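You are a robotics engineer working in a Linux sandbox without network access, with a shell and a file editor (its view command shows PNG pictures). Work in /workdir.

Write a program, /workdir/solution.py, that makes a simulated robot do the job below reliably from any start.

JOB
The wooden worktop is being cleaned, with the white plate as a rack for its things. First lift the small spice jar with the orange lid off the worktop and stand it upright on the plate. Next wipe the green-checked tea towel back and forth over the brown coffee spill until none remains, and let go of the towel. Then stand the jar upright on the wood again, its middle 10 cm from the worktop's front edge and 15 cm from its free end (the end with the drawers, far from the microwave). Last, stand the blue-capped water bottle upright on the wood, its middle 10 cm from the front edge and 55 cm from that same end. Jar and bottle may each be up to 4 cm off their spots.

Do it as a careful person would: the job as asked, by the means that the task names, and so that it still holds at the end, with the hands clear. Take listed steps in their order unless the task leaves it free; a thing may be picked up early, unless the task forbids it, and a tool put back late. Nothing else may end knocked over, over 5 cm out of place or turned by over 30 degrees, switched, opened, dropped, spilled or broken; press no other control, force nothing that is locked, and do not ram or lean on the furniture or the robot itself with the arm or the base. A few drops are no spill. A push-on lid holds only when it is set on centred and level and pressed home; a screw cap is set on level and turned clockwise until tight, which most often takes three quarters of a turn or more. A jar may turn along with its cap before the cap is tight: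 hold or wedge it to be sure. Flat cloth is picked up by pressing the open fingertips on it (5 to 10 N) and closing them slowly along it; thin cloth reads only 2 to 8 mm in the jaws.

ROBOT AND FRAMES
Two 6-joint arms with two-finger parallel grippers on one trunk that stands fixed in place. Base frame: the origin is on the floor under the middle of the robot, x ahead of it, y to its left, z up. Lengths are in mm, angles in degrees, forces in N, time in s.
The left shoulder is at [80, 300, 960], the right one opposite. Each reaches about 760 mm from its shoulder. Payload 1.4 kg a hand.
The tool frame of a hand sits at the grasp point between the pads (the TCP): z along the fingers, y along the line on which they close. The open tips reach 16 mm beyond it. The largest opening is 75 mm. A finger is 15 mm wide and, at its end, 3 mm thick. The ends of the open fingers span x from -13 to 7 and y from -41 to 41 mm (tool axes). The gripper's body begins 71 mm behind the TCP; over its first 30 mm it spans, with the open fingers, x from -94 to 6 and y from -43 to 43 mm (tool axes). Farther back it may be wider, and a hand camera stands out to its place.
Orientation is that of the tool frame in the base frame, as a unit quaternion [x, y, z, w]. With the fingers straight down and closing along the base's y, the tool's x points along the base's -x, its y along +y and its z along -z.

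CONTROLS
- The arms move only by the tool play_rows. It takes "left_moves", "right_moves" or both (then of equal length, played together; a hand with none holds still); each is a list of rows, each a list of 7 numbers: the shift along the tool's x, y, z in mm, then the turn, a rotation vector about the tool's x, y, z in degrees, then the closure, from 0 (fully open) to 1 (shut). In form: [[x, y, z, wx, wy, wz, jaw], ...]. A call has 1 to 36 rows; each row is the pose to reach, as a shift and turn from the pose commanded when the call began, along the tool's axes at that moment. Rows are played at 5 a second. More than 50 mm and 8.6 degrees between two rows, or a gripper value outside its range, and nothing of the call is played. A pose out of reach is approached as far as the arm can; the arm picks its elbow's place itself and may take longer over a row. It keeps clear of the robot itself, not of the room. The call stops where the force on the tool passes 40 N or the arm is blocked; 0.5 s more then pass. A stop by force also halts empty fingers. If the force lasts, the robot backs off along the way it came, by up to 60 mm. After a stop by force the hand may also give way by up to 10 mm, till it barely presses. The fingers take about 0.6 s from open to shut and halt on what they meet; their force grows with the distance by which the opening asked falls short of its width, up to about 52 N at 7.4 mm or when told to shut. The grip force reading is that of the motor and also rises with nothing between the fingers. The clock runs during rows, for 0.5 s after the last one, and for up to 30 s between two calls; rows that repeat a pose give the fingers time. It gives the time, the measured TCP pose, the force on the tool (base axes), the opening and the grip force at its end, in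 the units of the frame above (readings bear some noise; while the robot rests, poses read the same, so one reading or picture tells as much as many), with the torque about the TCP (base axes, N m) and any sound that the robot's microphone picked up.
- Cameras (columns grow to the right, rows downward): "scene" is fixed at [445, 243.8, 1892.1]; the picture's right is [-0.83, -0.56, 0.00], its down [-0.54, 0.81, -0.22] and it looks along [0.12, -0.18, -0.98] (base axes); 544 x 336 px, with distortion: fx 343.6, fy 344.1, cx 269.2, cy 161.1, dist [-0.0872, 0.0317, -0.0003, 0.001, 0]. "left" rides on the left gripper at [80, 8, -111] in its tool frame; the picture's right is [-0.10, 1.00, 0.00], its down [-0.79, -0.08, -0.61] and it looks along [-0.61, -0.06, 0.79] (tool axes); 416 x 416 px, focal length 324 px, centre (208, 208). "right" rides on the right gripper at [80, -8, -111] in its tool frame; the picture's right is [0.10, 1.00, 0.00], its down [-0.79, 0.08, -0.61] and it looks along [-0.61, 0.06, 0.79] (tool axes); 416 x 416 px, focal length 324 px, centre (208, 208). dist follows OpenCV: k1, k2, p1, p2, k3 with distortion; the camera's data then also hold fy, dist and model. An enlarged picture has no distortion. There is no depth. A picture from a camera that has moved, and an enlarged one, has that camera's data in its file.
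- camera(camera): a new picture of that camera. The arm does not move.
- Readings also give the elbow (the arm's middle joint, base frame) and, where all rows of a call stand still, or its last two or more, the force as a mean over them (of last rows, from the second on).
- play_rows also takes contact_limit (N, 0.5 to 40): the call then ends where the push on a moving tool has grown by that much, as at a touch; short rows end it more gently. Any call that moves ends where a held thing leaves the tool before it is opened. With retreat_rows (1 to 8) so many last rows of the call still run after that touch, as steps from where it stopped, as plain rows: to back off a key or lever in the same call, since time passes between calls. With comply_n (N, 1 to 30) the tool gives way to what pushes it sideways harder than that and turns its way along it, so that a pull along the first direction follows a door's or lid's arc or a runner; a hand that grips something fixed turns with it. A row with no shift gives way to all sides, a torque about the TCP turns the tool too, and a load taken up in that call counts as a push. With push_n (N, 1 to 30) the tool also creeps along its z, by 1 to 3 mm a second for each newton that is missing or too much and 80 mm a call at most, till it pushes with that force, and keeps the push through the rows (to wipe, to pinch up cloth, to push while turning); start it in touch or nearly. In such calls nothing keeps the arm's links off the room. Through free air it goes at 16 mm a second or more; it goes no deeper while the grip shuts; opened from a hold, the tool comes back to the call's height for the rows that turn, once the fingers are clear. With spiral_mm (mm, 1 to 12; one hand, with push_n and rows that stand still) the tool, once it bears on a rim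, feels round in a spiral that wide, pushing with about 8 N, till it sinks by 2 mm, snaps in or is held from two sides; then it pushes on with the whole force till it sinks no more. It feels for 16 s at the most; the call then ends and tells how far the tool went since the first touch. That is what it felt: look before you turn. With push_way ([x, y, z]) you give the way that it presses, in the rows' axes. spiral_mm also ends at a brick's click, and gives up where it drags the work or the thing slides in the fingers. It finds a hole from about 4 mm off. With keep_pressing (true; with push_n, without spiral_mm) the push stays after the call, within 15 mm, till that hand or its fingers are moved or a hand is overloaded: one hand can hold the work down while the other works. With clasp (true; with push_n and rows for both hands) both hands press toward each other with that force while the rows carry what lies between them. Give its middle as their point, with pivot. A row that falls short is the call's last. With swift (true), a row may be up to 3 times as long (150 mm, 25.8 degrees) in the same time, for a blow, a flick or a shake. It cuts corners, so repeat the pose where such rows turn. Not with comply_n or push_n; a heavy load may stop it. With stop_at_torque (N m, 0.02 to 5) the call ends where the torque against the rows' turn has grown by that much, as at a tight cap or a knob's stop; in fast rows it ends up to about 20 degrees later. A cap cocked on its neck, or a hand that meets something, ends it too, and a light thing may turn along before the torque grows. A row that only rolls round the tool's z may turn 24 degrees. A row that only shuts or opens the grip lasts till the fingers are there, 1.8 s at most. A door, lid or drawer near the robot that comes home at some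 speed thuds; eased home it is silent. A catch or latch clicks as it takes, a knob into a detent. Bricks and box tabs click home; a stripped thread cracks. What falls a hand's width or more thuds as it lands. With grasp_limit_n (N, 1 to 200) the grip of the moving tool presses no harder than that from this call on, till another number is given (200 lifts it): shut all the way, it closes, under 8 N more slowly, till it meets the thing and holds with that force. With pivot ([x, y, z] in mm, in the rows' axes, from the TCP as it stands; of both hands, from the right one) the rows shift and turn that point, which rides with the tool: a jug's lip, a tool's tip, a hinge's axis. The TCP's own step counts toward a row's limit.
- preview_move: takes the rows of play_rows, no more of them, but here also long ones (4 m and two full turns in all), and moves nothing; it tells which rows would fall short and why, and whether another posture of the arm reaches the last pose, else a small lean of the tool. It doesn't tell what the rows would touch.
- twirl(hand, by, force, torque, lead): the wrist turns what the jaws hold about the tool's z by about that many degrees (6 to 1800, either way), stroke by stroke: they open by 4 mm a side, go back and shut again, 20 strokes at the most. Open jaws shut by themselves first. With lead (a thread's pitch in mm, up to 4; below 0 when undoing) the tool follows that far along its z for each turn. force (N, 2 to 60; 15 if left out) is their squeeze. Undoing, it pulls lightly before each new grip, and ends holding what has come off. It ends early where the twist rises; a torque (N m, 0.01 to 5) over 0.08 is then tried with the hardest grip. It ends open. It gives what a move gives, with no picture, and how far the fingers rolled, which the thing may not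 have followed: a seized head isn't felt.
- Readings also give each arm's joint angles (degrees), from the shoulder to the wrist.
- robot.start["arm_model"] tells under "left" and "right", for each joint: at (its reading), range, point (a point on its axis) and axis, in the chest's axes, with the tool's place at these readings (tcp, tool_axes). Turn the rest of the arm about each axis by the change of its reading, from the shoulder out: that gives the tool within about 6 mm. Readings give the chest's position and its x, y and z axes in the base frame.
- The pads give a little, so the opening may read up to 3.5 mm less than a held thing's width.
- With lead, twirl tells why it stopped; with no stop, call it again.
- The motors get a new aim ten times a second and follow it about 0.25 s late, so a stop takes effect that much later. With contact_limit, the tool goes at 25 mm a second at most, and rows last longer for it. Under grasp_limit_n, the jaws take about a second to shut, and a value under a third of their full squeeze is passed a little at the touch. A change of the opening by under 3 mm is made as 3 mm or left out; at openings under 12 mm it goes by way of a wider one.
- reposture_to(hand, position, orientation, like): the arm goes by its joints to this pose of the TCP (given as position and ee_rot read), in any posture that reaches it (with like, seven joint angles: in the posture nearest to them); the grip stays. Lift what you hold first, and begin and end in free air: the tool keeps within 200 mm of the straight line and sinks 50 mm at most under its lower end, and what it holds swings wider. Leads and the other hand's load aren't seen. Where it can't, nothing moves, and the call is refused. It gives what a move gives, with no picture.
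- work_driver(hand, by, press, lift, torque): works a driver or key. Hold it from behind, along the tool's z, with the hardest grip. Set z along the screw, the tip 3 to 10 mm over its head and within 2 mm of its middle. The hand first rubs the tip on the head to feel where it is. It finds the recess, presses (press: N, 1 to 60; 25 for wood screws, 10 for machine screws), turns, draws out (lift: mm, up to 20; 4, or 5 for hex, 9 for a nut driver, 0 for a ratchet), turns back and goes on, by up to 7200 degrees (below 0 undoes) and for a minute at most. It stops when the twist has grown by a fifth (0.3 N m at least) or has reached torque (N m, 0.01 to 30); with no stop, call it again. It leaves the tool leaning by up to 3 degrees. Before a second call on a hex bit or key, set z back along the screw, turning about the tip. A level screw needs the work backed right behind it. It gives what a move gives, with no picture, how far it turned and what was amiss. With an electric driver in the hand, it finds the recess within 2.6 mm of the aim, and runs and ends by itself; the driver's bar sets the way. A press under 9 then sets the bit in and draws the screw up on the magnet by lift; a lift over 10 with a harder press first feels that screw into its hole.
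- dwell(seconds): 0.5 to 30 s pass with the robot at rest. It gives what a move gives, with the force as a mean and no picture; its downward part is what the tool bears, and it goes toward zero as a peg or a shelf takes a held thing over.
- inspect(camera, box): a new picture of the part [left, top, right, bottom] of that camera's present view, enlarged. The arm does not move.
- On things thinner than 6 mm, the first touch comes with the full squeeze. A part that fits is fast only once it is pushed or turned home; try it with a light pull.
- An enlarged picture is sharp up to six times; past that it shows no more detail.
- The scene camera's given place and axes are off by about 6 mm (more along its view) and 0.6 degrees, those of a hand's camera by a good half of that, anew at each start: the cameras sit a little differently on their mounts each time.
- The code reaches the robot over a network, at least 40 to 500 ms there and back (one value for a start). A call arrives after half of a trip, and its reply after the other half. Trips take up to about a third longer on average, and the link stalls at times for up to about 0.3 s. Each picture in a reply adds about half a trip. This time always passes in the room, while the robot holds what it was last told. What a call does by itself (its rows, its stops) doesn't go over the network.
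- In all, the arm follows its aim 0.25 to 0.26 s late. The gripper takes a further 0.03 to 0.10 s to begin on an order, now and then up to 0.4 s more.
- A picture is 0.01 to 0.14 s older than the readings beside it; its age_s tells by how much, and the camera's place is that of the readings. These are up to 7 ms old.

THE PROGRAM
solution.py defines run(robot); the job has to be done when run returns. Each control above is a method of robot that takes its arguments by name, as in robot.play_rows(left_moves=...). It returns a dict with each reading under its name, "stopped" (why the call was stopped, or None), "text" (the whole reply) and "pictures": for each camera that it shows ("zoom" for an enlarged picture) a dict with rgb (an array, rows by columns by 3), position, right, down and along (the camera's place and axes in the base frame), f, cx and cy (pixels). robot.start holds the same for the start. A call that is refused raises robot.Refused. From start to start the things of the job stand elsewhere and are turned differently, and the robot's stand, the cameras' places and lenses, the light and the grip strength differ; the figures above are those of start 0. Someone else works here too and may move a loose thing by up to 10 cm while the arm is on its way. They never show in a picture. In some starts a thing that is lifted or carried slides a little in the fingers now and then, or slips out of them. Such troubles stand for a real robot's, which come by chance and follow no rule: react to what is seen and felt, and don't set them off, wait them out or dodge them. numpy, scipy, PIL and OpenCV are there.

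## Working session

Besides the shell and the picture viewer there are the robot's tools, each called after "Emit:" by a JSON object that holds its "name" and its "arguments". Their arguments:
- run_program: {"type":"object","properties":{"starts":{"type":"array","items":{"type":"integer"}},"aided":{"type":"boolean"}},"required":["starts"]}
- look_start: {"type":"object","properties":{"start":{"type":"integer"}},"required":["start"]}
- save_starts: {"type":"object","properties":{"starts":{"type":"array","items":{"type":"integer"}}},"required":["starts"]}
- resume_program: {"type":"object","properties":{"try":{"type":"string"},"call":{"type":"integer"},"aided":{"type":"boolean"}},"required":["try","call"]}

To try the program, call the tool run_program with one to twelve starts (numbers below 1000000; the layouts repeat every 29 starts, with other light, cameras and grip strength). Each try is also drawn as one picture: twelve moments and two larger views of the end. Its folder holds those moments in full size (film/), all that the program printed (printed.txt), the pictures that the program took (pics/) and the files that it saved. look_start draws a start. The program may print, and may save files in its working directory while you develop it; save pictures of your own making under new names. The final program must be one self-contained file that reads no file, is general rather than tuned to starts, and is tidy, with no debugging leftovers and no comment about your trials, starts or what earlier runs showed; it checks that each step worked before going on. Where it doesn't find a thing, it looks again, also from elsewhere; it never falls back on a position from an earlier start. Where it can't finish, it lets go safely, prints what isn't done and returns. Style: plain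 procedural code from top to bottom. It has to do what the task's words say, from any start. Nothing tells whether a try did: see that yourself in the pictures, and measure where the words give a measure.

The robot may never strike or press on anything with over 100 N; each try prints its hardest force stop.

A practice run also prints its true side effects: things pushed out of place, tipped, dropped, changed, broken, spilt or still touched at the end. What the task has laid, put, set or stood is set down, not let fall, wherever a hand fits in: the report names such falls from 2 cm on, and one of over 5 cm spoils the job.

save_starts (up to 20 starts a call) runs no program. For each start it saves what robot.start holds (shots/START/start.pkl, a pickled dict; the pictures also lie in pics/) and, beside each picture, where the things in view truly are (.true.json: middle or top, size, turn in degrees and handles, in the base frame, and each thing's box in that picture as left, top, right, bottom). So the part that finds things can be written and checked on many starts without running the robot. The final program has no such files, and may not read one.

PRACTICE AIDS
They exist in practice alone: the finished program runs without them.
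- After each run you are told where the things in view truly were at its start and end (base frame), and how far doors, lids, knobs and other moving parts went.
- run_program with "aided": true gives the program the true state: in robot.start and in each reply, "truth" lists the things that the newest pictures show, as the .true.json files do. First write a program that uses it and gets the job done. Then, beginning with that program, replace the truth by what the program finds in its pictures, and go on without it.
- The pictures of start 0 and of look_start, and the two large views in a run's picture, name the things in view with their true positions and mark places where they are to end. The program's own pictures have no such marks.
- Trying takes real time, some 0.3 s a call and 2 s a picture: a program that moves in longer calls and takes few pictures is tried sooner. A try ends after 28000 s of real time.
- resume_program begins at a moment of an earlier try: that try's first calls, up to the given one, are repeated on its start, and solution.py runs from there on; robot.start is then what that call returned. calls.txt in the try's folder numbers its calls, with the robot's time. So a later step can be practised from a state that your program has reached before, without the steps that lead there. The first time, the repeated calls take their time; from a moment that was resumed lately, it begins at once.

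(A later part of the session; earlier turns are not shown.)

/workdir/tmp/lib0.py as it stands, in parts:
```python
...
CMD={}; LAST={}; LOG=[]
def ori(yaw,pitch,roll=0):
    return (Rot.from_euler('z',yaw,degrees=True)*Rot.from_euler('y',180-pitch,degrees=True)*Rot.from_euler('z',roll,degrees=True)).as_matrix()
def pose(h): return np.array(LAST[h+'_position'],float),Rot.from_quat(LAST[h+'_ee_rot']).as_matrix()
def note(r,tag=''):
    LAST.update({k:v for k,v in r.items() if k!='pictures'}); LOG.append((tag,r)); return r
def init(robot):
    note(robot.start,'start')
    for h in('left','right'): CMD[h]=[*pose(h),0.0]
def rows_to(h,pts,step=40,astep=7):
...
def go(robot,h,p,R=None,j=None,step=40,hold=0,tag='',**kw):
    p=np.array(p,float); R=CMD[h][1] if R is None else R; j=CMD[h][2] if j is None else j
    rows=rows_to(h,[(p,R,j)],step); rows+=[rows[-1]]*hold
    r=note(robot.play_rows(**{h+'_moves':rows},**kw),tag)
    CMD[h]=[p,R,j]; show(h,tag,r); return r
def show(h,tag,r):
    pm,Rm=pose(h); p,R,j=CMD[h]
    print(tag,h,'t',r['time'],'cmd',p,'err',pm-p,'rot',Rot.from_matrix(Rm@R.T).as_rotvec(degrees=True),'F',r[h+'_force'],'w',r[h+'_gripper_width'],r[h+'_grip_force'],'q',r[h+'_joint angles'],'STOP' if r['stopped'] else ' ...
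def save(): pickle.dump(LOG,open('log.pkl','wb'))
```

```bash
cd /workdir; ls runs/004_start0 runs/004_start0/*/; cat runs/004_start0/printed.txt | cut -c1-260 | head -120; cat runs/004_start0/calls.txt | head -40 | cut -c1-200
```

```text
runs/004_start0:
calls.txt
film
film.png
log.pkl
pics
printed.txt
solution.py

runs/004_start0/film/:
00_0s.png
01_6s.png
02_6s.png
03_12s.png
04_12s.png
05_17s.png
06_17s.png
07_23s.png
08_23s.png
09_24s.png
10_24s.png
11_26s.png

runs/004_start0/pics/:
000_left.json
000_left.png
000_right.json
000_right.png
000_scene.json
000_scene.png
004_left.json
004_left.png
007_left.json
007_left.png
009_left.json
009_left.png
011_left.json
011_left.png
014_left.json
014_left.png
018_right.json
018_right.png
021_right.json
021_right.png
023_right.json
023_right.png
025_right.json
025_right.png
028_right.json
028_right.png
029_scene.json
029_scene.png
032_zoom.json
032_zoom.png
back left t 1.0 cmd [327.4 300.2 885.1] err [ 2.7  0.6 -0.2] rot [0.  0.3 0. ] F [6.7, -1.1, 0.2] w 75.0 0.1 q [0.1, 13.2, 0.0, 112.0, 55.0, 90.5, -0.3]   []
time: 1.0
left_position: [330.1, 300.8, 884.9]
left_ee_rot: [0.003, 1.0, 0.004, -0.003]
left_force: [6.7, -1.1, 0.2]
left_moment: [0.04, 0.06, 0.02]
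left_gripper_width: 75.0
left_grip_force: 0.1
left_joint angles: [0.1, 13.2, 0.0, 112.0, 55.0, 90.5, -0.3]
left_elbow: [140.1, 300.1, 1216.9]
right_position: [398.1, -302.8, 884.5]
right_ee_rot: [0.0, 1.0, -0.003, 0.003]
right_force: [0.2, 0.2, 0.1]
right_moment: [0.0, -0.02, 0.04]
right_gripper_width: 75.0
right_grip_force: 0.1
right_joint angles: [-0.3, 26.7, 0.0, 93.3, 59.6, 90.3, -0.3]
right_elbow: [199.2, -301.0, 1196.1]
left joints allow a turn about the tool's z of: [120.0, -120.0]
chest position: [0.1, -0.1, 960.2]
chest axes: [[1.0, 0.0, 0.0], [0.0, 1.0, 0.0], [0.0, 0.0, 1.0]]
dict_keys(['stopped', 'text', 'time', 'left_position', 'left_ee_rot', 'left_force', 'left_moment', 'left_gripper_width', 'left_grip_force', 'left_joint angles', 'left_elbow', 'right_position', 'right_ee_rot', 'right_force', 'right_moment', 'right_gripper_width
up1 left t 2.4 cmd [ 340.  300. 1000.] err [-2.   2.5  1.2] rot [ 0.2  0.5 -0.2] F [1.2, 0.4, -2.5] w 75.0 0.0 q [-0.4, -7.0, 0.0, 106.1, 61.5, 89.9, -0.7]   []
up2 left t 3.9 cmd [ 380.  300. 1120.] err [-1.6  0.7  1.9] rot [ 0.3 -0.2 -0.3] F [-5.4, 1.8, -7.5] w 75.0 0.1 q [0.0, 4.9, 0.0, 66.4, 83.4, 90.1, -0.4]   []
taken
up3 left t 5.6 cmd [ 380.  200. 1120.] err [-0.7 -0.5  1.1] rot [ 0.  -0.4  0.1] F [-4.4, 2.1, -6.1] w 75.0 0.1 q [17.4, 8.6, 0.0, 62.5, 83.6, 89.9, -0.4]   []
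up4 left t 7.4 cmd [ 380.  300. 1180.] err [-1.2 -0.7 -5.7] rot [ 0.3  1.3 -0.3] F [1.9, -0.6, 0.8] w 75.0 0.1 q [0.3, 0.8, 0.0, 60.8, 81.7, 90.2, -0.2]   []
up5 left t 9.3 cmd [ 380.  150. 1180.] err [-1.1  1.8 -1. ] rot [-0.  -0.1  0.1] F [-3.7, 3.4, -7.1] w 75.0 0.1 q [24.9, 7.7, 0.0, 52.5, 81.7, 90.1, 0.0]   []
up2 left t 11.5 cmd [ 380.  300. 1120.] err [0.8 0.3 2.5] rot [ 0.  -0.7 -0.2] F [-1.2, 0.3, -0.8] w 75.0 0.1 q [0.0, 5.0, 0.0, 66.4, 82.9, 90.0, -0.3]   []
back right t 13.0 cmd [ 328.1 -302.9  884.5] err [ 1.6  0.5 -2.5] rot [ 0.   0.5 -0. ] F [4.8, 0.1, 0.8] w 75.0 0.1 q [-0.3, 13.2, 0.0, 112.6, 54.3, 90.3, -0.2]   []
time: 13.0
left_position: [380.8, 300.8, 1122.4]
left_ee_rot: [0.002, 0.975, 0.0, 0.222]
left_force: [1.8, 0.2, 1.6]
left_moment: [-0.02, -0.05, 0.0]
left_gripper_width: 75.0
left_grip_force: 0.1
left_joint angles: [-0.1, 5.0, 0.0, 66.4, 82.9, 89.9, -0.3]
left_elbow: [103.0, 300.0, 1223.0]
right_position: [329.7, -302.4, 882.0]
right_ee_rot: [0.0, 1.0, -0.003, -0.001]
right_force: [4.8, 0.1, 0.8]
right_moment: [0.0, 0.05, -0.02]
right_gripper_width: 75.0
right_grip_force: 0.1
right_joint angles: [-0.3, 13.2, 0.0, 112.6, 54.3, 90.3, -0.2]
right_elbow: [139.9, -300.1, 1217.0]
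right joints allow a turn about the tool's z of: [120.0, -120.0]
chest position: [0.1, -0.1, 960.2]
chest axes: [[1.0, 0.0, 0.0], [0.0, 1.0, 0.0], [0.0, 0.0, 1.0]]
dict_keys(['stopped', 'text', 'time', 'left_position', 'left_ee_rot', 'left_force', 'left_moment', 'left_gripper_width', 'left_grip_force', 'left_joint angles', 'left_elbow', 'right_position', 'right_ee_rot', 'right_force', 'right_moment', 'right_gripper_width
up1 right t 14.3 cmd [ 340. -300. 1000.] err [-0.2  0.  -7.3] rot [-0.3  0.7 -0.1] F [1.9, 0.7, -0.9] w 75.0 0.0 q [0.2, -6.6, 0.0, 107.7, 59.6, 90.4, 0.2]   []
up2 right t 15.8 cmd [ 380. -300. 1120.] err [-3.2  1.1 -0.4] rot [-0.1 -0.1 -0. ] F [-4.9, -0.5, -6.2] w 75.0 0.1 q [0.2, 4.4, 0.0, 67.7, 82.8, 90.2, 0.2]   []
taken
up3 right t 17.4 cmd [ 380. -200. 1120.] err [-1.4 -0.9  0.9] rot [ 0.1 -0.2 -0.6] F [-4.3, -2.5, -6.5] w 75.0 0.1 q [17.3, 8.4, 0.0, 62.8, 83.6, 89.9, -0.2]   []
up4 right t 19.3 cmd [ 380. -300. 1180.] err [-1.1 -0.4 -3.4] rot [-0.3  1.   0.3] F [-2.9, 1.4, -6.3] w 75.0 0.1 q [0.1, 0.9, 0.0, 60.1, 82.0, 90.2, -0.3]   []
up5 right t 21.1 cmd [ 380. -150. 1180.] err [-0.2 -0.2 -0.3] rot [ 0.2 -0.  -0.4] F [-3.3, -2.2, -8.9] w 75.0 0.0 q [25.1, 8.1, 0.0, 51.8, 81.9, 90.2, 0.5]   []
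up2 right t 23.2 cmd [ 380. -300. 1120.] err [-1.8  4.   4.7] rot [ 0.  -1.2  0.4] F [1.1, 0.7, 2.7] w 75.0 0.0 q [0.7, 4.2, 0.0, 66.9, 82.7, 90.1, 0.2]   []
every row is in reach dict_keys(['stopped', 'text', 'every row is in reach', 'truth', 'pictures'])
repost left t 25.5 cmd [ 400.  300. 1100.] err [ 1.3 -0.1 -0.1] rot [-0.1  0.4 -0.1] F [4.3, 0.3, 4.6] w 75.0 0.0 q [0.0, -11.9, 0.0, 96.4, 50.9, 89.8, -0.1]   []
time: 25.5
left_position: [401.3, 299.9, 1099.9]
left_ee_rot: [0.001, 0.925, -0.001, 0.379]
left_force: [4.3, 0.3, 4.6]
left_moment: [0.0, 0.09, -0.05]
left_gripper_width: 75.0
left_grip_force: 0.0
left_joint angles: [0.0, -11.9, 0.0, 96.4, 50.9, 89.8, -0.1]
left_elbow: [26.0, 299.9, 1218.1]
right_position: [378.1, -296.1, 1124.5]
right_ee_rot: [-0.003, 0.974, 0.001, 0.226]
right_force: [0.0, 0.6, 1.7]
right_moment: [-0.02, 0.0, -0.03]
right_gripper_width: 75.0
right_grip_force: 0.1
right_joint angles: [0.7, 4.2, 0.0, 66.9, 82.7, 90.1, 0.3]
right_elbow: [99.0, -299.1, 1223.0]
chest position: [0.1, -0.1, 960.2]
chest axes: [[1.0, 0.0, 0.0], [0.0, 1.0, 0.0], [0.0, 0.0, 1.0]]
{'position': array([ 445. ,  243.8, 1892.1]), 'right': array([-0.8, -0.6,  0. ]), 'down': array([-0.5,  0.8, -0.2]), 'along': array([ 0.1, -0.2, -1. ]), 'f': 697.5, 'cx': 396.3, 'cy': 168.5, 'age_s': 0.109, 'rgb': (333, 544, 3)}
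[{'name': 'spice jar', 'centre': [583.0, 183.0, 960.0], 'size': [43.0, 43.0, 100.0], 'yaw': 92.0, 'tilt': 0, 'foot_top_z': [910.0, 1010.0]}, {'name': 'side plate', 'centre': [762.0, 110.0, 920.0], 'size': [200.0, 197.0, 20.0], 'yaw': 0.0, 'tilt': 0, 'foot_top_
1 1.0 s play_rows
2 2.4 s play_rows
3 3.9 s play_rows
4 4.1 s camera
5 5.6 s play_rows
6 5.8 s camera
7 7.4 s play_rows
8 7.6 s camera
9 9.3 s play_rows
10 9.5 s camera
11 11.5 s play_rows
12 11.8 s camera
13 13.0 s play_rows
14 14.3 s play_rows
15 15.8 s play_rows
16 16.0 s camera
17 17.4 s play_rows
18 17.7 s camera
19 19.3 s play_rows
20 19.5 s camera
21 21.1 s play_rows
22 21.4 s camera
23 23.2 s play_rows
24 23.6 s camera
25 23.9 s camera
26 24.2 s preview_move
27 25.5 s reposture_to
28 25.7 s inspect
```

View /workdir/runs/004_start0/film.png

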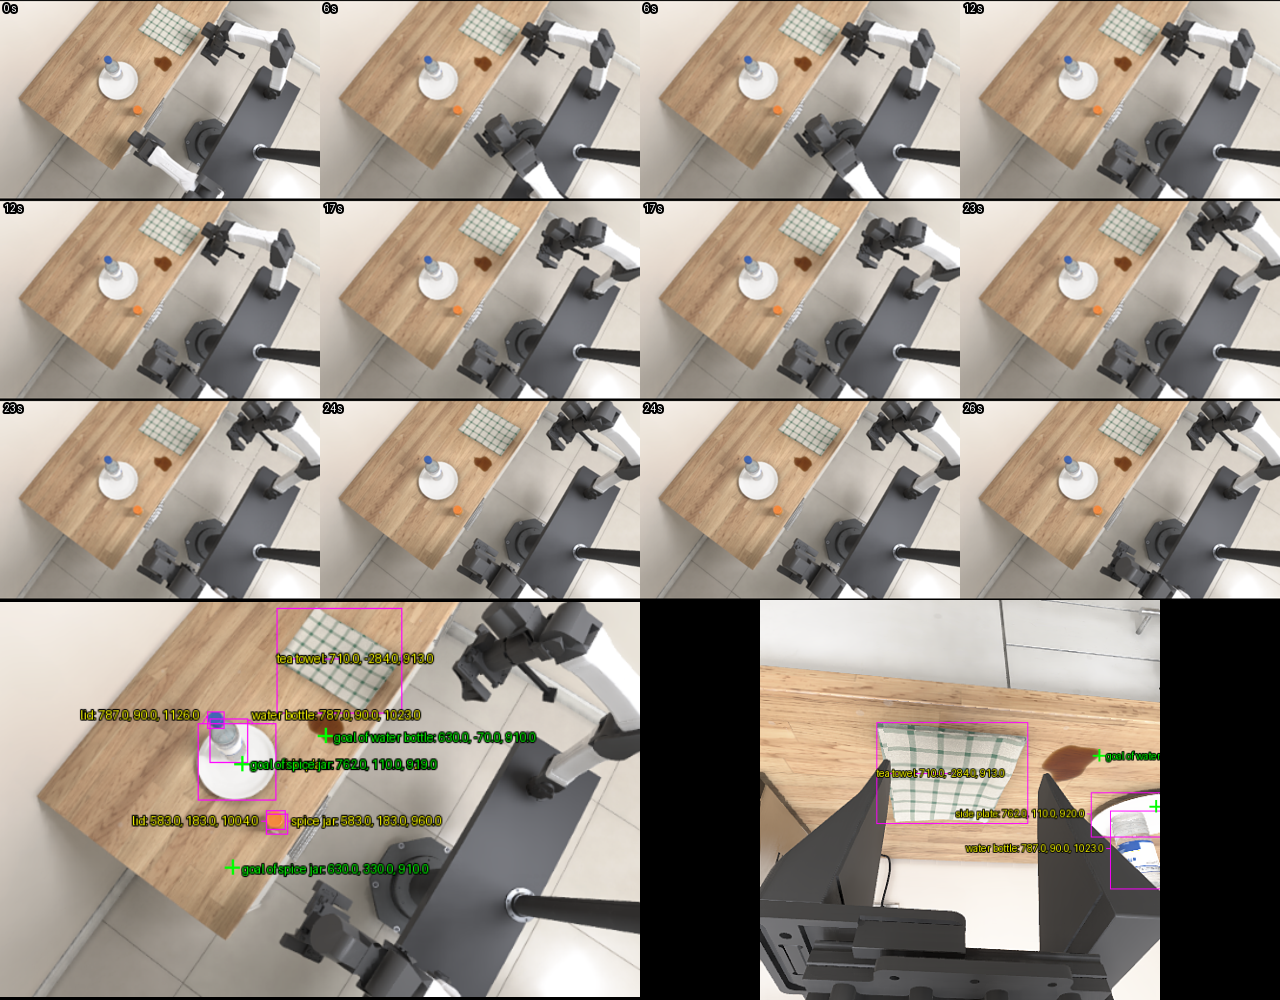

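```bash
cd /workdir; cat > tmp/viz.py <<'E'
import pickle,numpy as np,cv2,sys
def proj(p,X):
    X=np.atleast_2d(X)-p['position']; z=X@p['along']; x=X@p['right']/z; y=X@p['down']/z
    if 'dist' in p:
        k1,k2,p1,p2,k3=p['dist']; r=x*x+y*y; g=1+k1*r+k2*r*r+k3*r**3
        x,y=x*g+2*p1*x*y+p2*(r+2*x*x),y*g+p1*(r+2*y*y)+2*p2*x*y
    return np.c_[p['f']*x+p['cx'],p.get('fy',p['f'])*y+p['cy']],z
def circ(c,r,z):
    a=np.linspace(0,2*np.pi,40); return np.c_[c[0]+r*np.cos(a),c[1]+r*np.sin(a),np.full(40,z)]
def line(im,p,X,col):
    uv,z=proj(p,X)
    for i in range(len(uv)-1):
        if z[i]>20 and z[i+1]>20 and abs(uv[i:i+2]).max()<3000: cv2.line(im,tuple((uv[i]*16).astype(int)),tuple((uv[i+1]*16).astype(int)),col,1,cv2.LINE_AA,4)
def draw(p,truth,top=None):
    im=p['rgb'][:,:,::-1].copy()
    for t in truth:
        n=t['name']
        if n in('spice jar','water bottle','lid'):
            for z in t['foot_top_z']: line(im,p,circ(t['centre'],t['size'][0]/2,z),(255,0,255))
        if n=='side plate': line(im,p,circ(t['centre'],100,930),(255,0,255))
        if n=='tea towel': line(im,p,np.array(t['corners']+t['corners'][:1]),(255,0,255))
        if n=='counter worktop':
            x=t['top'][0]-308; y=t['top'][1]+850
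            line(im,p,np.c_[np.full(50,x),np.linspace(y,y-1600,50),np.full(50,910)],(0,0,255))
            line(im,p,np.c_[np.linspace(x,x+610,30),np.full(30,y),np.full(30,910)],(0,0,255))
    return im
def sheet(ims,fn,n=4):
    H=max(i.shape[0] for i in ims); W=max(i.shape[1] for i in ims)
    ims=[np.pad(i,((0,H-i.shape[0]),(0,W-i.shape[1]),(0,0))) for i in ims]
    while len(ims)%n: ims.append(np.zeros_like(ims[0]))
    cv2.imwrite(fn,np.vstack([np.hstack(ims[i:i+n]) for i in range(0,len(ims),n)]))
if __name__=='__main__':
    L=pickle.load(open(sys.argv[1]+'/log.pkl','rb')); ims=[]
    T=L[0][1]['truth']
    for tag,r in L[1:]:
        for c,p in r.get('pictures',{}).items():
            if c in('left','right'): ims.append(draw(p,T)[::-1,::-1])
    sheet(ims,'tmp/v.png')
E
python3 tmp/viz.py runs/004_start0
```

```text
(no output)
```

View /workdir/tmp/v.png

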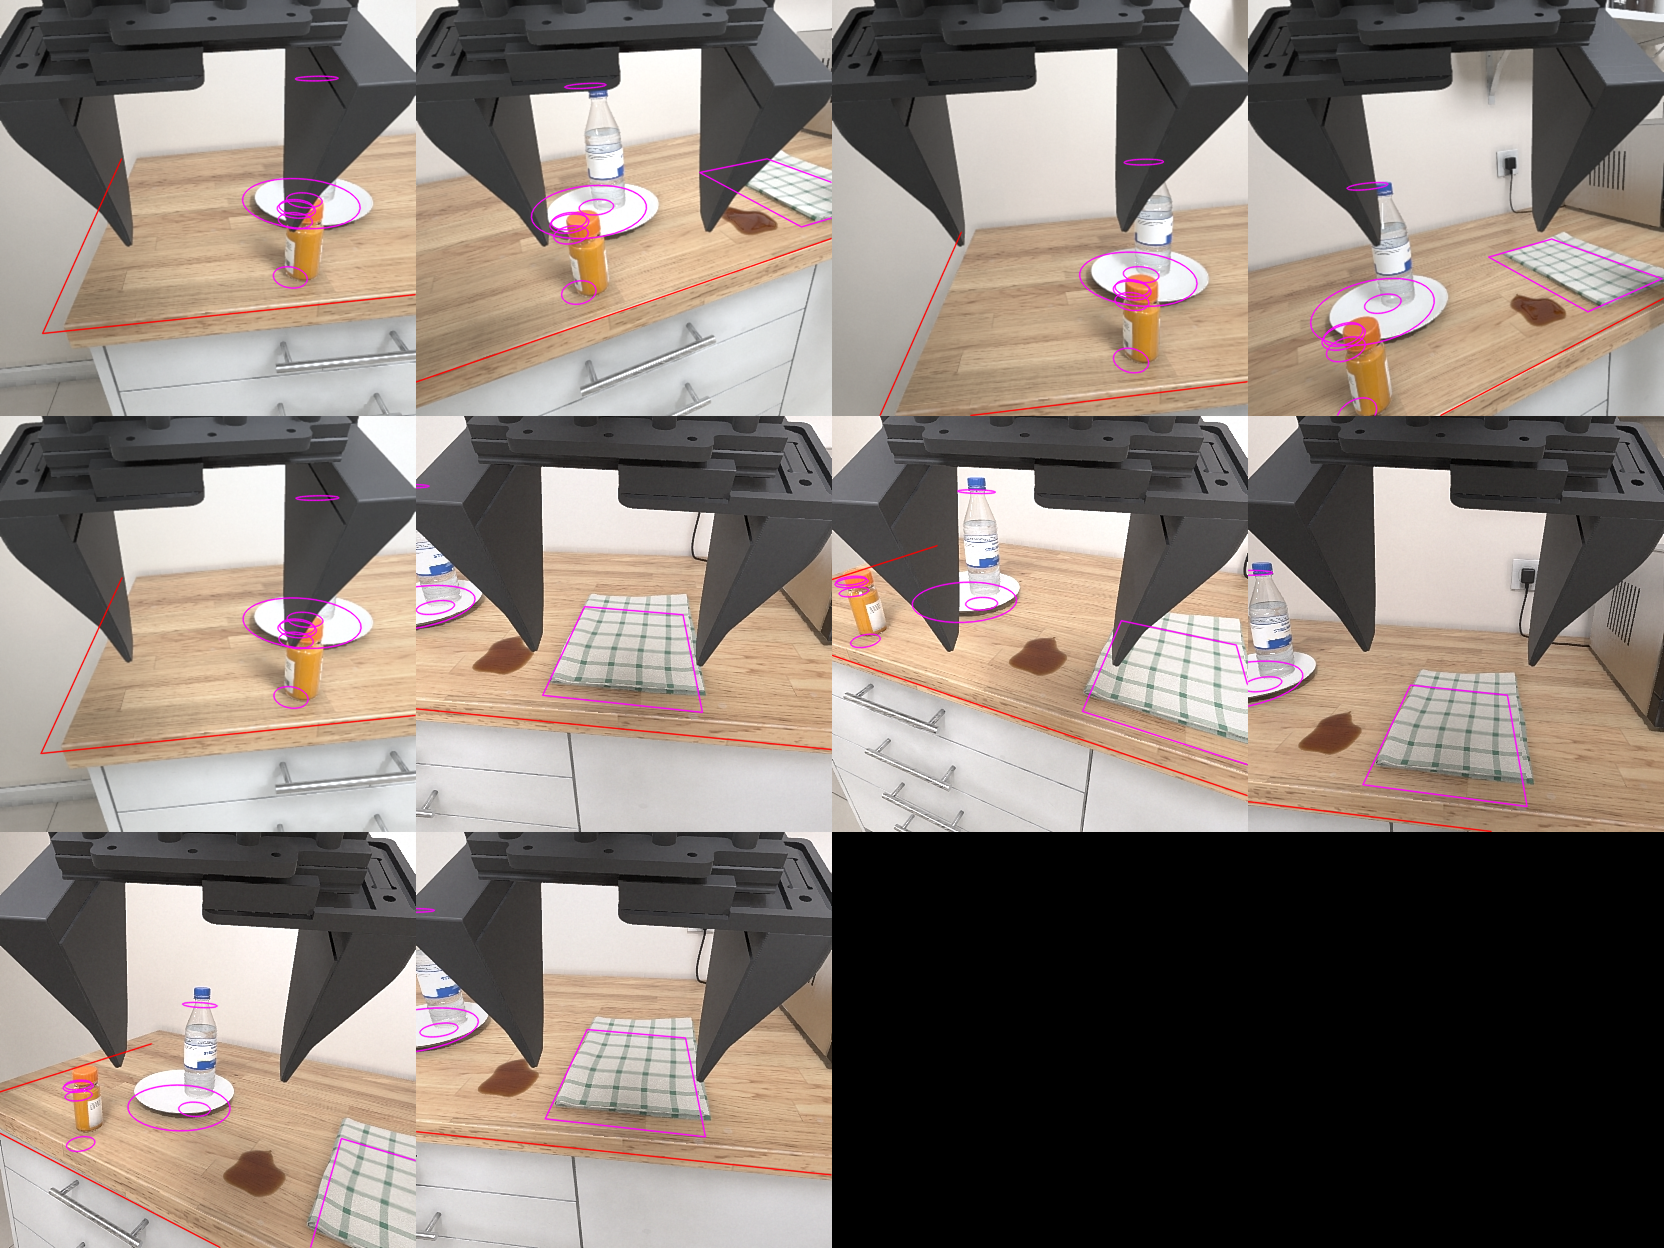

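```bash
cd /workdir; cat tmp/lib0.py > solution.py; cat >> solution.py <<'E'
def sync(h):
    p,R=pose(h); CMD[h][0]=p
def zoom(robot,X,half=70):
    p=robot.start['pictures']['scene']; d=np.array(X)-p['position']; z=d@p['along']
    u=p['cx']+p['f']*(d@p['right'])/z; v=p['cy']+p['f']*(d@p['down'])/z
    note(robot.inspect(camera='scene',box=[int(max(0,u-half*1.5)),int(max(0,v-half)),int(min(544,u+half*1.5)),int(min(336,v+half))]),'zoom')
def tw():
    for t in LAST['truth']:
        if t['name']=='tea towel': print(t)
def run(robot):
    init(robot)
    h='right'
    p,R=pose(h)
    go(robot,h,p+[-70,0,0],tag='back')
    go(robot,h,[340,-300,1000],ori(0,20),tag='up1')
    R=ori(6,40)
    go(robot,h,[620,-235,960],R,tag='over')
    note(robot.camera(camera=h),'cam')
    zoom(robot,[650,-180,910])
    r=go(robot,h,[620,-235,905],R,tag='down',step=5,contact_limit=8); print(r['text'])
    note(robot.camera(camera=h),'cam')
    dn=[float(x) for x in R.T@[0,0,-1]]
    r=note(robot.play_rows(right_moves=[[0,0,0,0,0,0,0]]*3)); show(h,'still',r)
    r=note(robot.play_rows(right_moves=[[0,0,0,0,0,0,float(j)] for j in [0,0,0,0]+list(np.linspace(0.05,1,14))+[1,1]],push_n=8,push_way=dn)); show(h,'pinch',r); print(r['text'])
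    sync(h); CMD[h][2]=1
    note(robot.camera(camera=h),'cam'); zoom(robot,[650,-180,910]); tw()
    p,_=pose(h)
    go(robot,h,p+[0,0,15],tag='lift')
    note(robot.camera(camera=h),'cam'); zoom(robot,[650,-180,910]); tw()
    go(robot,h,p+[10,150,15],ori(15,46),step=15,tag='drag')
    note(robot.camera(camera=h),'cam'); zoom(robot,[650,-180,910]); tw()
    go(robot,h,p+[0,0,15],R,step=15,tag='dragback')
    note(robot.camera(camera=h),'cam'); zoom(robot,[650,-180,910]); tw()
    save()
E
```

```text
(no output)
```

Emit:
{"name": "run_program", "arguments": {"starts": [1], "aided": true}}

```text
start 1: the program ran to its end; ended at 34 s after 20 calls; force stops 0; side effects: towel is still touched; picture: runs/005_start1/film.png
truly, at the start (base frame, mm): spice jar middle [597.0, 257.0, 960.0], turned 115.0 degrees; side plate middle [687.0, 110.0, 920.0], turned 0.0 degrees; tea towel middle [710.0, -284.0, 913.0], its own corners [[569.0, -386.0, 911.0], [575.0, -384.0, 913.0], [575.0, -384.0, 915.0], [571.0, -377.0, 917.0]], 26% lying open; counter worktop top [838.0, -370.0, 910.0], turned -90.0 degrees; water bottle middle [712.0, 90.0, 1023.0], turned 0.0 degrees; lid middle [597.0, 257.0, 1004.0], turned 115.0 degrees; top counter drawer middle [774.0, 128.0, 778.0], slid to 0.0 (shut 0.0, open 475.0); left counter cupboard door middle [577.0, -454.0, 510.0], turned to 0.0 degrees (shut 0.0, open 94.0); lid middle [712.0, 90.0, 1126.0], turned 0.0 degrees
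truly, at the end (base frame, mm): spice jar middle [597.0, 257.0, 960.0], turned 115.0 degrees; side plate middle [687.0, 110.0, 920.0], turned 0.0 degrees; tea towel middle [725.0, -221.0, 915.0], its own corners [[600.0, -338.0, 911.0], [605.0, -335.0, 913.0], [603.0, -333.0, 915.0], [598.0, -323.0, 917.0]], 22% lying open; counter worktop top [838.0, -370.0, 910.0], turned -90.0 degrees; water bottle middle [712.0, 90.0, 1023.0], turned 0.0 degrees; lid middle [597.0, 257.0, 1004.0], turned 115.0 degrees; lid middle [712.0, 90.0, 1126.0], turned 0.0 degrees; top counter drawer middle [774.0, 128.0, 778.0], slid to 0.0 (shut 0.0, open 475.0)
truly, parts that move: top counter drawer slides from 0 (shut) to 475 (open) mm: 0 at the start, 0 to 0 on the way, 0 at the end; left counter cupboard door turns from 0 (shut) to 94 (open) degrees: 0 at the start, 0 to 0 on the way, 0 at the end; second counter drawer slides from 0 (shut) to 475 (open) mm: 0 at the start, 0 to 0 on the way, 0 at the end
eft_force: [-0.6, 0.4, -0.4]
left_mean force: [0.14, -0.19, -0.08]
left_moment: [0.0, 0.0, -0.01]
left_gripper_width: 74.9
left_grip_force: 0.1
left_joint angles: [0.3, 26.7, 0.0, 93.0, 59.7, 90.5, -0.3]
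left_elbow: [197.9, 299.0, 1196.0]
right_position: [647.7, -231.6, 930.1]
right_ee_rot: [-0.047, 0.906, 0.025, 0.42]
right_force: [0.1, -0.4, 8.5]
right_mean force: [2.04, 0.26, 6.36]
right_moment: [-0.01, 0.05, -0.04]
right_gripper_width: 4.7
right_grip_force: 51.7
right_joint angles: [6.7, 39.7, 0.0, 74.3, 16.3, 90.2, 0.5]
right_elbow: [246.9, -278.1, 1163.0]
right joints allow a turn about the tool's z of: [120.0, -120.0]
chest position: [-0.1, -0.2, 960.0]
chest axes: [[1.0, 0.0, 0.0002], [0.0, 1.0, -0.0001], [-0.0002, 0.0001, 1.0]]
{'name': 'tea towel', 'centre': [719.0, -276.0, 914.0], 'corners': [[622.0, -193.0, 918.0], [565.0, -353.0, 911.0], [841.0, -388.0, 911.0], [867.0, -190.0, 911.0]], 'top_z': 944.0, 'own_corners': [[565.0, -353.0, 911.0], [571.0, -351.0, 913.0], [570.0, -348.0, 915.0], [568.0, -336.0, 917.0]], 'lies_open': 0.23}
lift right t 22.1 cmd [ 647.7 -231.6  945.1] err [ -1.8   0.4 -14.2] rot [ 1.3 -9.2  0.2] F [-2.6, -0.2, 2.8] w 4.7 52.1 q [6.7, 39.5, 0.0, 73.9, 17.4, 90.2, 0.5]   []
{'name': 'tea towel', 'centre': [719.0, -276.0, 914.0], 'corners': [[621.0, -193.0, 917.0], [565.0, -354.0, 911.0], [841.0, -388.0, 911.0], [866.0, -190.0, 911.0]], 'top_z': 944.0, 'own_corners': [[565.0, -354.0, 911.0], [571.0, -352.0, 913.0], [570.0, -349.0, 915.0], [568.0, -337.0, 917.0]], 'lies_open': 0.23}
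drag right t 27.0 cmd [657.7 -81.6 945.1] err [ -5.  -17.3 -14.4] rot [ 0.5 -6.7 -2.8] F [-7.5, -5.9, 4.3] w 4.7 51.9 q [20.4, 46.8, 0.0, 63.6, 17.2, 97.3, 4.2]   []
{'name': 'tea towel', 'centre': [723.0, -155.0, 914.0], 'corners': [[627.0, -69.0, 914.0], [563.0, -216.0, 911.0], [832.0, -280.0, 911.0], [880.0, -87.0, 911.0]], 'top_z': 941.0, 'own_corners': [[563.0, -216.0, 911.0], [570.0, -215.0, 913.0], [569.0, -212.0, 915.0], [568.0, -199.0, 917.0]], 'lies_open': 0.23}
dragback right t 31.8 cmd [ 647.7 -231.6  945.1] err [ -1.2  22.3 -13.7] rot [ 3.7 -8.8  2.3] F [4.1, 3.4, 4.9] w 4.7 51.8 q [8.1, 40.5, 0.0, 72.3, 18.1, 88.1, 1.7]   []
{'name': 'tea towel', 'centre': [725.0, -221.0, 915.0], 'corners': [[835.0, -92.0, 913.0], [622.0, -165.0, 917.0], [600.0, -338.0, 911.0], [874.0, -288.0, 911.0]], 'top_z': 945.0, 'own_corners': [[600.0, -338.0, 911.0], [605.0, -335.0, 913.0], [603.0, -333.0, 915.0], [598.0, -323.0, 917.0]], 'lies_open': 0.22}
```

```bash
cd /workdir; cat > tmp/pics.py <<'E'
import sys,glob,cv2,numpy as np
sys.path.insert(0,'/workdir/tmp')
from viz import sheet
d=sys.argv[1]; kinds=sys.argv[2].split(',') if len(sys.argv)>2 else ['left','right','zoom','scene']
lo=int(sys.argv[3]) if len(sys.argv)>3 else 1; hi=int(sys.argv[4]) if len(sys.argv)>4 else 9999
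n=int(sys.argv[5]) if len(sys.argv)>5 else 4
ims=[]
for f in sorted(glob.glob(d+'/pics/*.png')):
    b=f.split('/')[-1][:-4]; k=b.split('_')[1]; i=int(b.split('_')[0])
    if k in kinds and lo<=i<=hi:
        im=cv2.imread(f)
        if k in('left','right'): im=im[::-1,::-1].copy()
        s=416/max(im.shape[:2]); im=cv2.resize(im,None,fx=s,fy=s,interpolation=cv2.INTER_AREA) if s!=1 else im
        cv2.putText(im,b,(4,16),0,.55,(0,0,255),2); ims.append(im)
sheet(ims,'/workdir/tmp/v.png',n); print(len(ims))
E
python3 tmp/pics.py runs/005_start1; grep -v '^left\|^chest' runs/005_start1/printed.txt | cut -c1-250 | head -50
```

```text
11
back right t 1.2 cmd [ 327.8 -299.9  885. ] err [ 2.1 -0.6 -1.4] rot [-0.   0.5  0. ] F [5.7, 0.4, 0.3] w 74.9 0.1 q [-0.2, 13.2, 0.0, 112.3, 54.7, 89.7, -0.3]   []
up1 right t 2.8 cmd [ 340. -300. 1000.] err [ 2.1 -0.6 -1.6] rot [0.1 0.5 0.1] F [-2.7, -1.0, -3.3] w 74.9 0.1 q [-0.2, -6.0, 0.0, 105.9, 60.8, 89.8, -0.3]   []
over right t 5.4 cmd [ 620. -235.  960.] err [ 0.5 -2.   2.9] rot [ 0.  -0.4 -0.3] F [-11.5, -1.0, -3.6] w 74.9 0.0 q [6.5, 40.0, 0.0, 61.1, 38.5, 90.5, 0.6]   []
down right t 9.6 cmd [ 620. -235.  905.] err [ 1.5 -1.6 31.2] rot [ 0.1 -0.8 -0.1] F [-3.2, -0.6, -0.6] w 74.9 0.1 q [6.5, 40.1, 0.0, 67.2, 32.0, 90.4, 0.6] STOP stopped in row 8 (right hand): the force on the tool changed by as much as was asked; th
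time: 9.6
right_position: [621.5, -236.6, 936.2]
right_ee_rot: [-0.048, 0.936, 0.018, 0.348]
right_force: [-3.2, -0.6, -0.6]
right_moment: [-0.01, -0.01, 0.02]
right_gripper_width: 74.9
right_grip_force: 0.1
right_joint angles: [6.5, 40.1, 0.0, 67.2, 32.0, 90.4, 0.6]
right_elbow: [249.2, -278.0, 1161.9]
right joints allow a turn about the tool's z of: [120.0, -120.0]
stopped in row 8 (right hand): the force on the tool changed by as much as was asked; the commanded pose now lies on the row's line, as far along as the tool got
still right t 12.1 cmd [ 620. -235.  905.] err [-0.2 -1.3 31.8] rot [ 0.1 -0.2 -0.1] F [-4.7, -0.4, -0.9] w 74.9 0.0 q [6.6, 40.1, 0.0, 66.7, 33.0, 90.4, 0.6]   []
pinch right t 19.3 cmd [ 620. -235.  905.] err [27.7  3.4 25.1] rot [ 1.4 -9.7  0.1] F [0.1, -0.4, 8.5] w 4.7 51.7 q [6.7, 39.7, 0.0, 74.3, 16.3, 90.2, 0.5]   []
time: 19.3
right_position: [647.7, -231.6, 930.1]
right_ee_rot: [-0.047, 0.906, 0.025, 0.42]
right_force: [0.1, -0.4, 8.5]
right_mean force: [2.04, 0.26, 6.36]
right_moment: [-0.01, 0.05, -0.04]
right_gripper_width: 4.7
right_grip_force: 51.7
right_joint angles: [6.7, 39.7, 0.0, 74.3, 16.3, 90.2, 0.5]
right_elbow: [246.9, -278.1, 1163.0]
right joints allow a turn about the tool's z of: [120.0, -120.0]
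{'name': 'tea towel', 'centre': [719.0, -276.0, 914.0], 'corners': [[622.0, -193.0, 918.0], [565.0, -353.0, 911.0], [841.0, -388.0, 911.0], [867.0, -190.0, 911.0]], 'top_z': 944.0, 'own_corners': [[565.0, -353.0, 911.0], [571.0, -351.0, 913.0], [570.
lift right t 22.1 cmd [ 647.7 -231.6  945.1] err [ -1.8   0.4 -14.2] rot [ 1.3 -9.2  0.2] F [-2.6, -0.2, 2.8] w 4.7 52.1 q [6.7, 39.5, 0.0, 73.9, 17.4, 90.2, 0.5]   []
{'name': 'tea towel', 'centre': [719.0, -276.0, 914.0], 'corners': [[621.0, -193.0, 917.0], [565.0, -354.0, 911.0], [841.0, -388.0, 911.0], [866.0, -190.0, 911.0]], 'top_z': 944.0, 'own_corners': [[565.0, -354.0, 911.0], [571.0, -352.0, 913.0], [570.
drag right t 27.0 cmd [657.7 -81.6 945.1] err [ -5.  -17.3 -14.4] rot [ 0.5 -6.7 -2.8] F [-7.5, -5.9, 4.3] w 4.7 51.9 q [20.4, 46.8, 0.0, 63.6, 17.2, 97.3, 4.2]   []
{'name': 'tea towel', 'centre': [723.0, -155.0, 914.0], 'corners': [[627.0, -69.0, 914.0], [563.0, -216.0, 911.0], [832.0, -280.0, 911.0], [880.0, -87.0, 911.0]], 'top_z': 941.0, 'own_corners': [[563.0, -216.0, 911.0], [570.0, -215.0, 913.0], [569.0,
dragback right t 31.8 cmd [ 647.7 -231.6  945.1] err [ -1.2  22.3 -13.7] rot [ 3.7 -8.8  2.3] F [4.1, 3.4, 4.9] w 4.7 51.8 q [8.1, 40.5, 0.0, 72.3, 18.1, 88.1, 1.7]   []
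{'name': 'tea towel', 'centre': [725.0, -221.0, 915.0], 'corners': [[835.0, -92.0, 913.0], [622.0, -165.0, 917.0], [600.0, -338.0, 911.0], [874.0, -288.0, 911.0]], 'top_z': 945.0, 'own_corners': [[600.0, -338.0, 911.0], [605.0, -335.0, 913.0], [603.0
```

View /workdir/tmp/v.png

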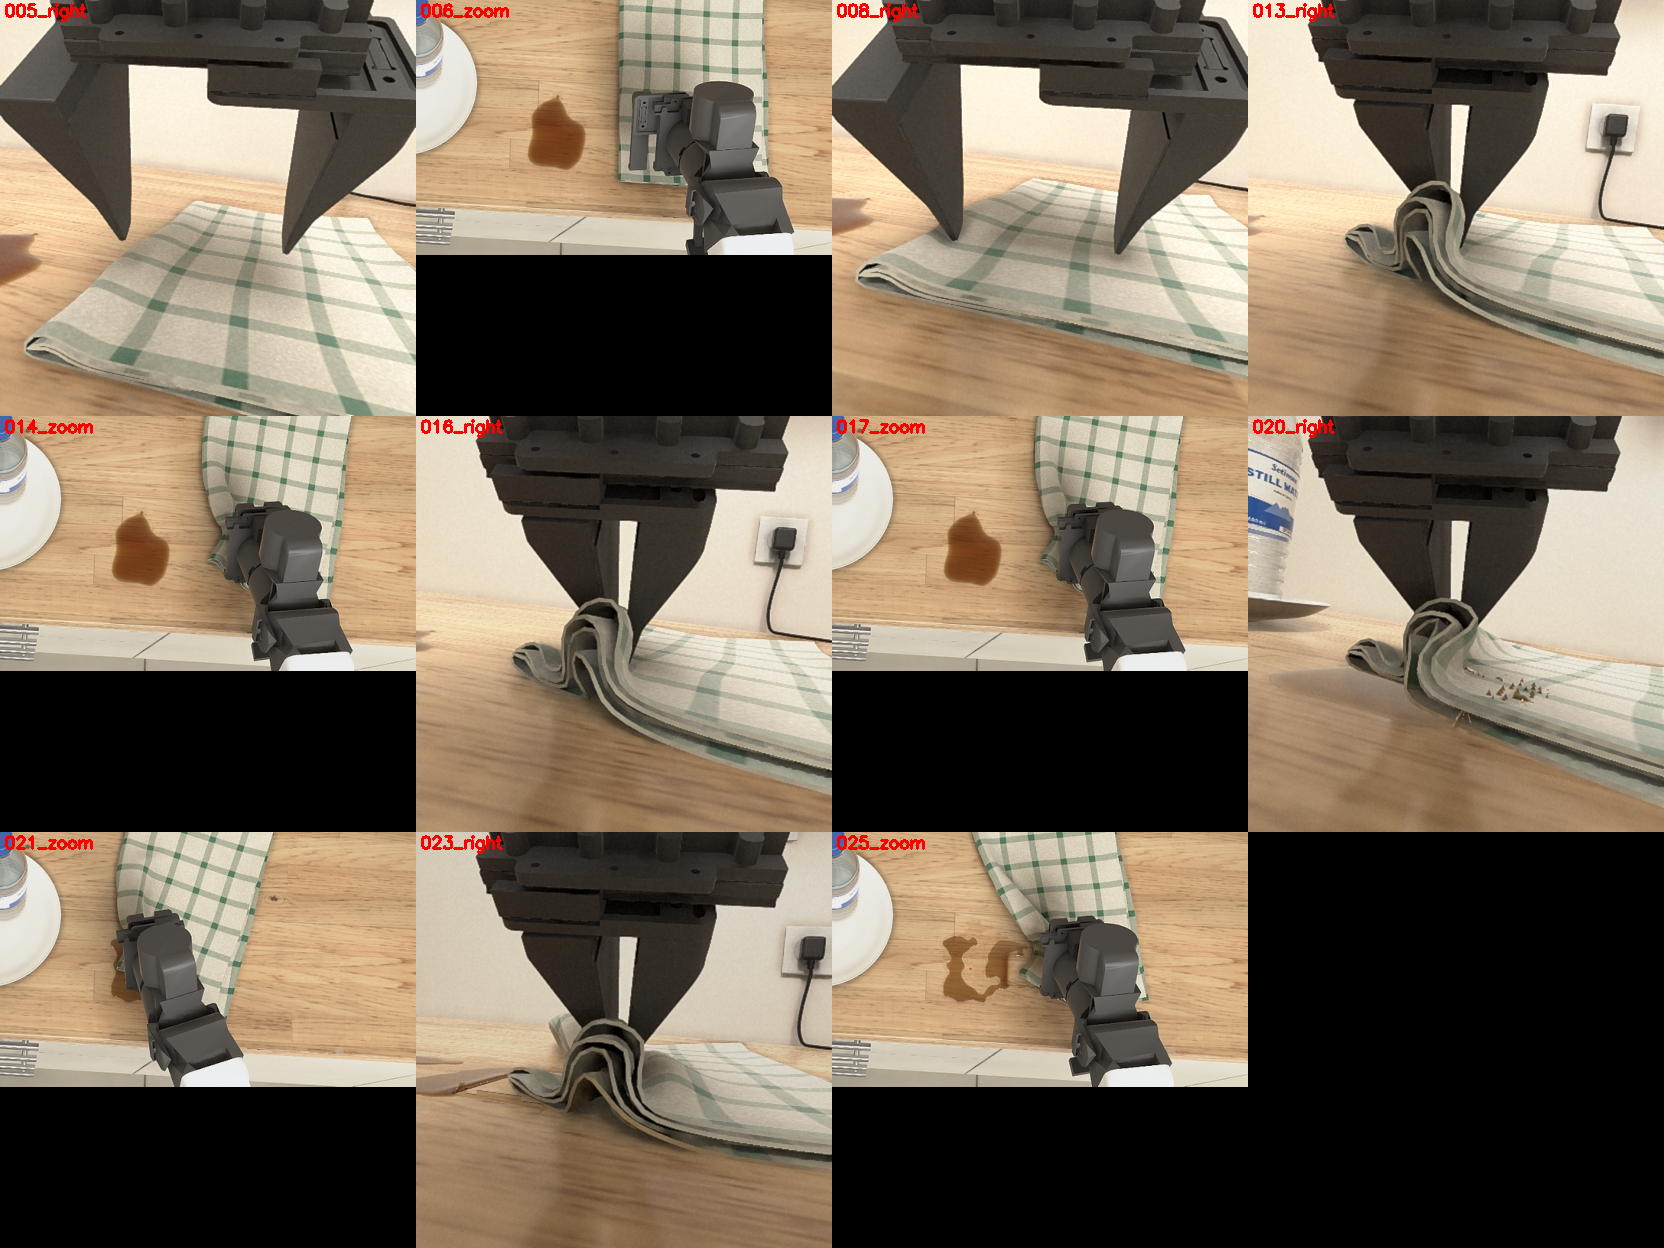

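```bash
cd /workdir; cat tmp/lib0.py > solution.py; cat >> solution.py <<'E'
def run(robot):
    init(robot)
    h='left'
    p,R=pose(h)
    go(robot,h,p+[-70,0,0],tag='back')
    go(robot,h,[340,300,1000],ori(0,20),tag='up1')
    go(robot,h,[380,380,1100],ori(0,40),tag='up1')
    rng=np.random.default_rng(0); data=[]
    base=np.array([600,420,1080.]); 
    go(robot,h,base,ori(12,70),hold=2)
    for i in range(36):
        amp=[40,15,5][i//12]
        p=base+rng.uniform(-1,1,3)*amp; R=ori(12+rng.uniform(-1,1)*amp/5,70+rng.uniform(-1,1)*amp/5,rng.uniform(-1,1)*amp/5)
        r=go(robot,h,p,R,step=20,hold=0); r2=note(robot.dwell(seconds=1.0))
        data.append((p,R,r,r2))
    pickle.dump((robot.start['arm_model'],data),open('data.pkl','wb'))
    # reach
    for z,pitch in((1030,90),(1050,95),(1070,100),(1110,105)):
        go(robot,h,[700,420,z],ori(10.6,pitch),tag='pre')
        for rad in (740,750,755,760,765,770,780):
            a=np.radians(10.6); p=np.array([60+rad*np.cos(a),300+rad*np.sin(a),z])
            r=robot.preview_move(left_moves=rows_to(h,[(p,ori(10.6,pitch),0)],1000,90)); print(z,pitch,rad+60,r['text'])
    a=np.radians(10.6)
    for rad in (740,750,760,765,770,780):
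        p=np.array([60+rad*np.cos(a),300+rad*np.sin(a),1060]); r=go(robot,h,p,ori(10.6,100),step=15,hold=2,tag='reach%d'%(rad+60))
    print(r['text'])
    save()
E
```

```text
(no output)
```

Emit:
{"name": "run_program", "arguments": {"starts": [10]}}

```text
start 10: the program ran to its end; ended at 141 s after 114 calls; force stops 0; side effects: none; picture: runs/006_start10/film.png
truly, at the start (base frame, mm): spice jar middle [551.0, 191.0, 960.0], turned -138.0 degrees; side plate middle [722.0, 60.0, 920.0], turned 0.0 degrees; tea towel middle [660.0, -334.0, 913.0], its own corners [[519.0, -436.0, 911.0], [525.0, -434.0, 913.0], [525.0, -434.0, 915.0], [521.0, -427.0, 917.0]], 26% lying open; counter worktop top [788.0, -420.0, 910.0], turned -90.0 degrees; water bottle middle [747.0, 40.0, 1023.0], turned 0.0 degrees; lid middle [551.0, 191.0, 1004.0], turned -138.0 degrees; top counter drawer middle [724.0, 78.0, 778.0], slid to 0.0 (shut 0.0, open 475.0); left counter cupboard door middle [527.0, -504.0, 510.0], turned to 0.0 degrees (shut 0.0, open 94.0)
truly, at the end (base frame, mm): spice jar middle [551.0, 191.0, 960.0], turned -138.0 degrees; side plate middle [722.0, 60.0, 920.0], turned 0.0 degrees; tea towel middle [660.0, -334.0, 913.0], its own corners [[519.0, -436.0, 911.0], [525.0, -434.0, 913.0], [525.0, -434.0, 915.0], [521.0, -427.0, 917.0]], 26% lying open; counter worktop top [788.0, -420.0, 910.0], turned -90.0 degrees; water bottle middle [747.0, 40.0, 1023.0], turned 0.0 degrees; lid middle [551.0, 191.0, 1004.0], turned -138.0 degrees; lid middle [747.0, 40.0, 1126.0], turned 0.0 degrees; left counter cupboard door middle [527.0, -504.0, 510.0], turned to 0.0 degrees (shut 0.0, open 94.0)
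truly, parts that move: top counter drawer slides from 0 (shut) to 475 (open) mm: 0 at the start, 0 to 0 on the way, 0 at the end; left counter cupboard door turns from 0 (shut) to 94 (open) degrees: 0 at the start, 0 to 0 on the way, 0 at the end
h
1110 105 810 every row is in reach
1110 105 815 every row is in reach
1110 105 820 every row is in reach
1110 105 825 left hand would fall short: row 1 (row 1: the arm is stretched; short by 4.0 mm and 0.0 degrees; no clear posture reaches the last pose from here)
1110 105 830 left hand would fall short: row 1 (row 1: the arm is stretched; short by 9.0 mm and 0.0 degrees; no clear posture reaches the last pose from here)
1110 105 840 left hand would fall short: row 1 (row 1: the arm is stretched; short by 19.0 mm and 0.0 degrees; no clear posture reaches the last pose from here)
reach800 left t 134.0 cmd [ 787.4  436.1 1060. ] err [-1.8  0.8  8.2] rot [ 0.2 -0.7 -0.1] F [-8.5, -2.2, 0.4] w 75.0 0.0 q [-10.7, 58.1, 0.0, 53.2, -32.1, 89.8, -0.1]   []
reach810 left t 135.4 cmd [ 797.2  438.  1060. ] err [-2.  -0.1  7.9] rot [ 0.2 -0.7 -0.1] F [-9.6, -1.5, -0.3] w 75.0 0.0 q [-10.6, 61.6, 0.0, 46.5, -28.8, 89.8, -0.1]   []
reach820 left t 136.8 cmd [ 807.   439.8 1060. ] err [-2.5 -0.1  6.5] rot [ 0.3 -0.7  0. ] F [-12.6, -2.8, -0.4] w 75.0 0.1 q [-10.6, 65.9, 0.0, 38.5, -25.1, 89.9, -0.1]   []
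reach825 left t 138.2 cmd [ 811.9  440.7 1060. ] err [-0.5 -0.1  7.1] rot [ 0.2 -0.7 -0.1] F [-7.6, -1.9, 0.7] w 75.0 0.1 q [-10.6, 70.1, 0.0, 30.2, -21.0, 89.9, -0.1]   []
reach830 left t 139.7 cmd [ 816.9  441.6 1060. ] err [-1.8 -1.6  7.2] rot [ 0.2 -0.7 -0.2] F [-4.9, -1.8, 0.9] w 75.0 0.0 q [-10.5, 73.8, 0.0, 22.8, -17.3, 89.9, 0.0]   []
reach840 left t 140.7 cmd [ 826.7  443.5 1060. ] err [-10.1  -3.8   6.6] rot [ 0.1 -0.7 -0.2] F [-6.6, -1.8, 0.9] w 75.0 0.1 q [-10.5, 76.2, 0.0, 18.0, -14.8, 89.9, 0.0]   []
time: 140.7
left_position: [816.6, 439.7, 1066.6]
left_ee_rot: [-0.058, 0.636, 0.07, 0.767]
left_force: [-6.6, -1.8, 0.9]
left_moment: [0.01, -0.13, 0.02]
left_gripper_width: 75.0
left_grip_force: 0.1
left_joint angles: [-10.5, 76.2, 0.0, 18.0, -14.8, 89.9, 0.0]
left_elbow: [332.2, 350.0, 1022.8]
left hand out of reach, approached as far as the arm can: row 1 (row 1: the arm is stretched; short by 9.0 mm and 0.0 degrees)
right_position: [397.0, -302.0, 884.0]
right_ee_rot: [0.0, 1.0, 0.0, 0.0]
right_force: [0.3, 0.6, 0.2]
right_moment: [0.0, -0.04, -0.02]
right_gripper_width: 75.0
right_grip_force: 0.2
right_joint angles: [-0.3, 26.8, 0.0, 93.3, 59.9, 90.0, -0.3]
right_elbow: [199.1, -301.1, 1196.1]
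left joints allow a turn about the tool's z of: [60.0, -60.0]
chest position: [0.1, -0.1, 960.0]
chest axes: [[1.0, 0.0, 0.0], [0.0, 1.0, 0.0], [0.0, 0.0, 1.0]]
```

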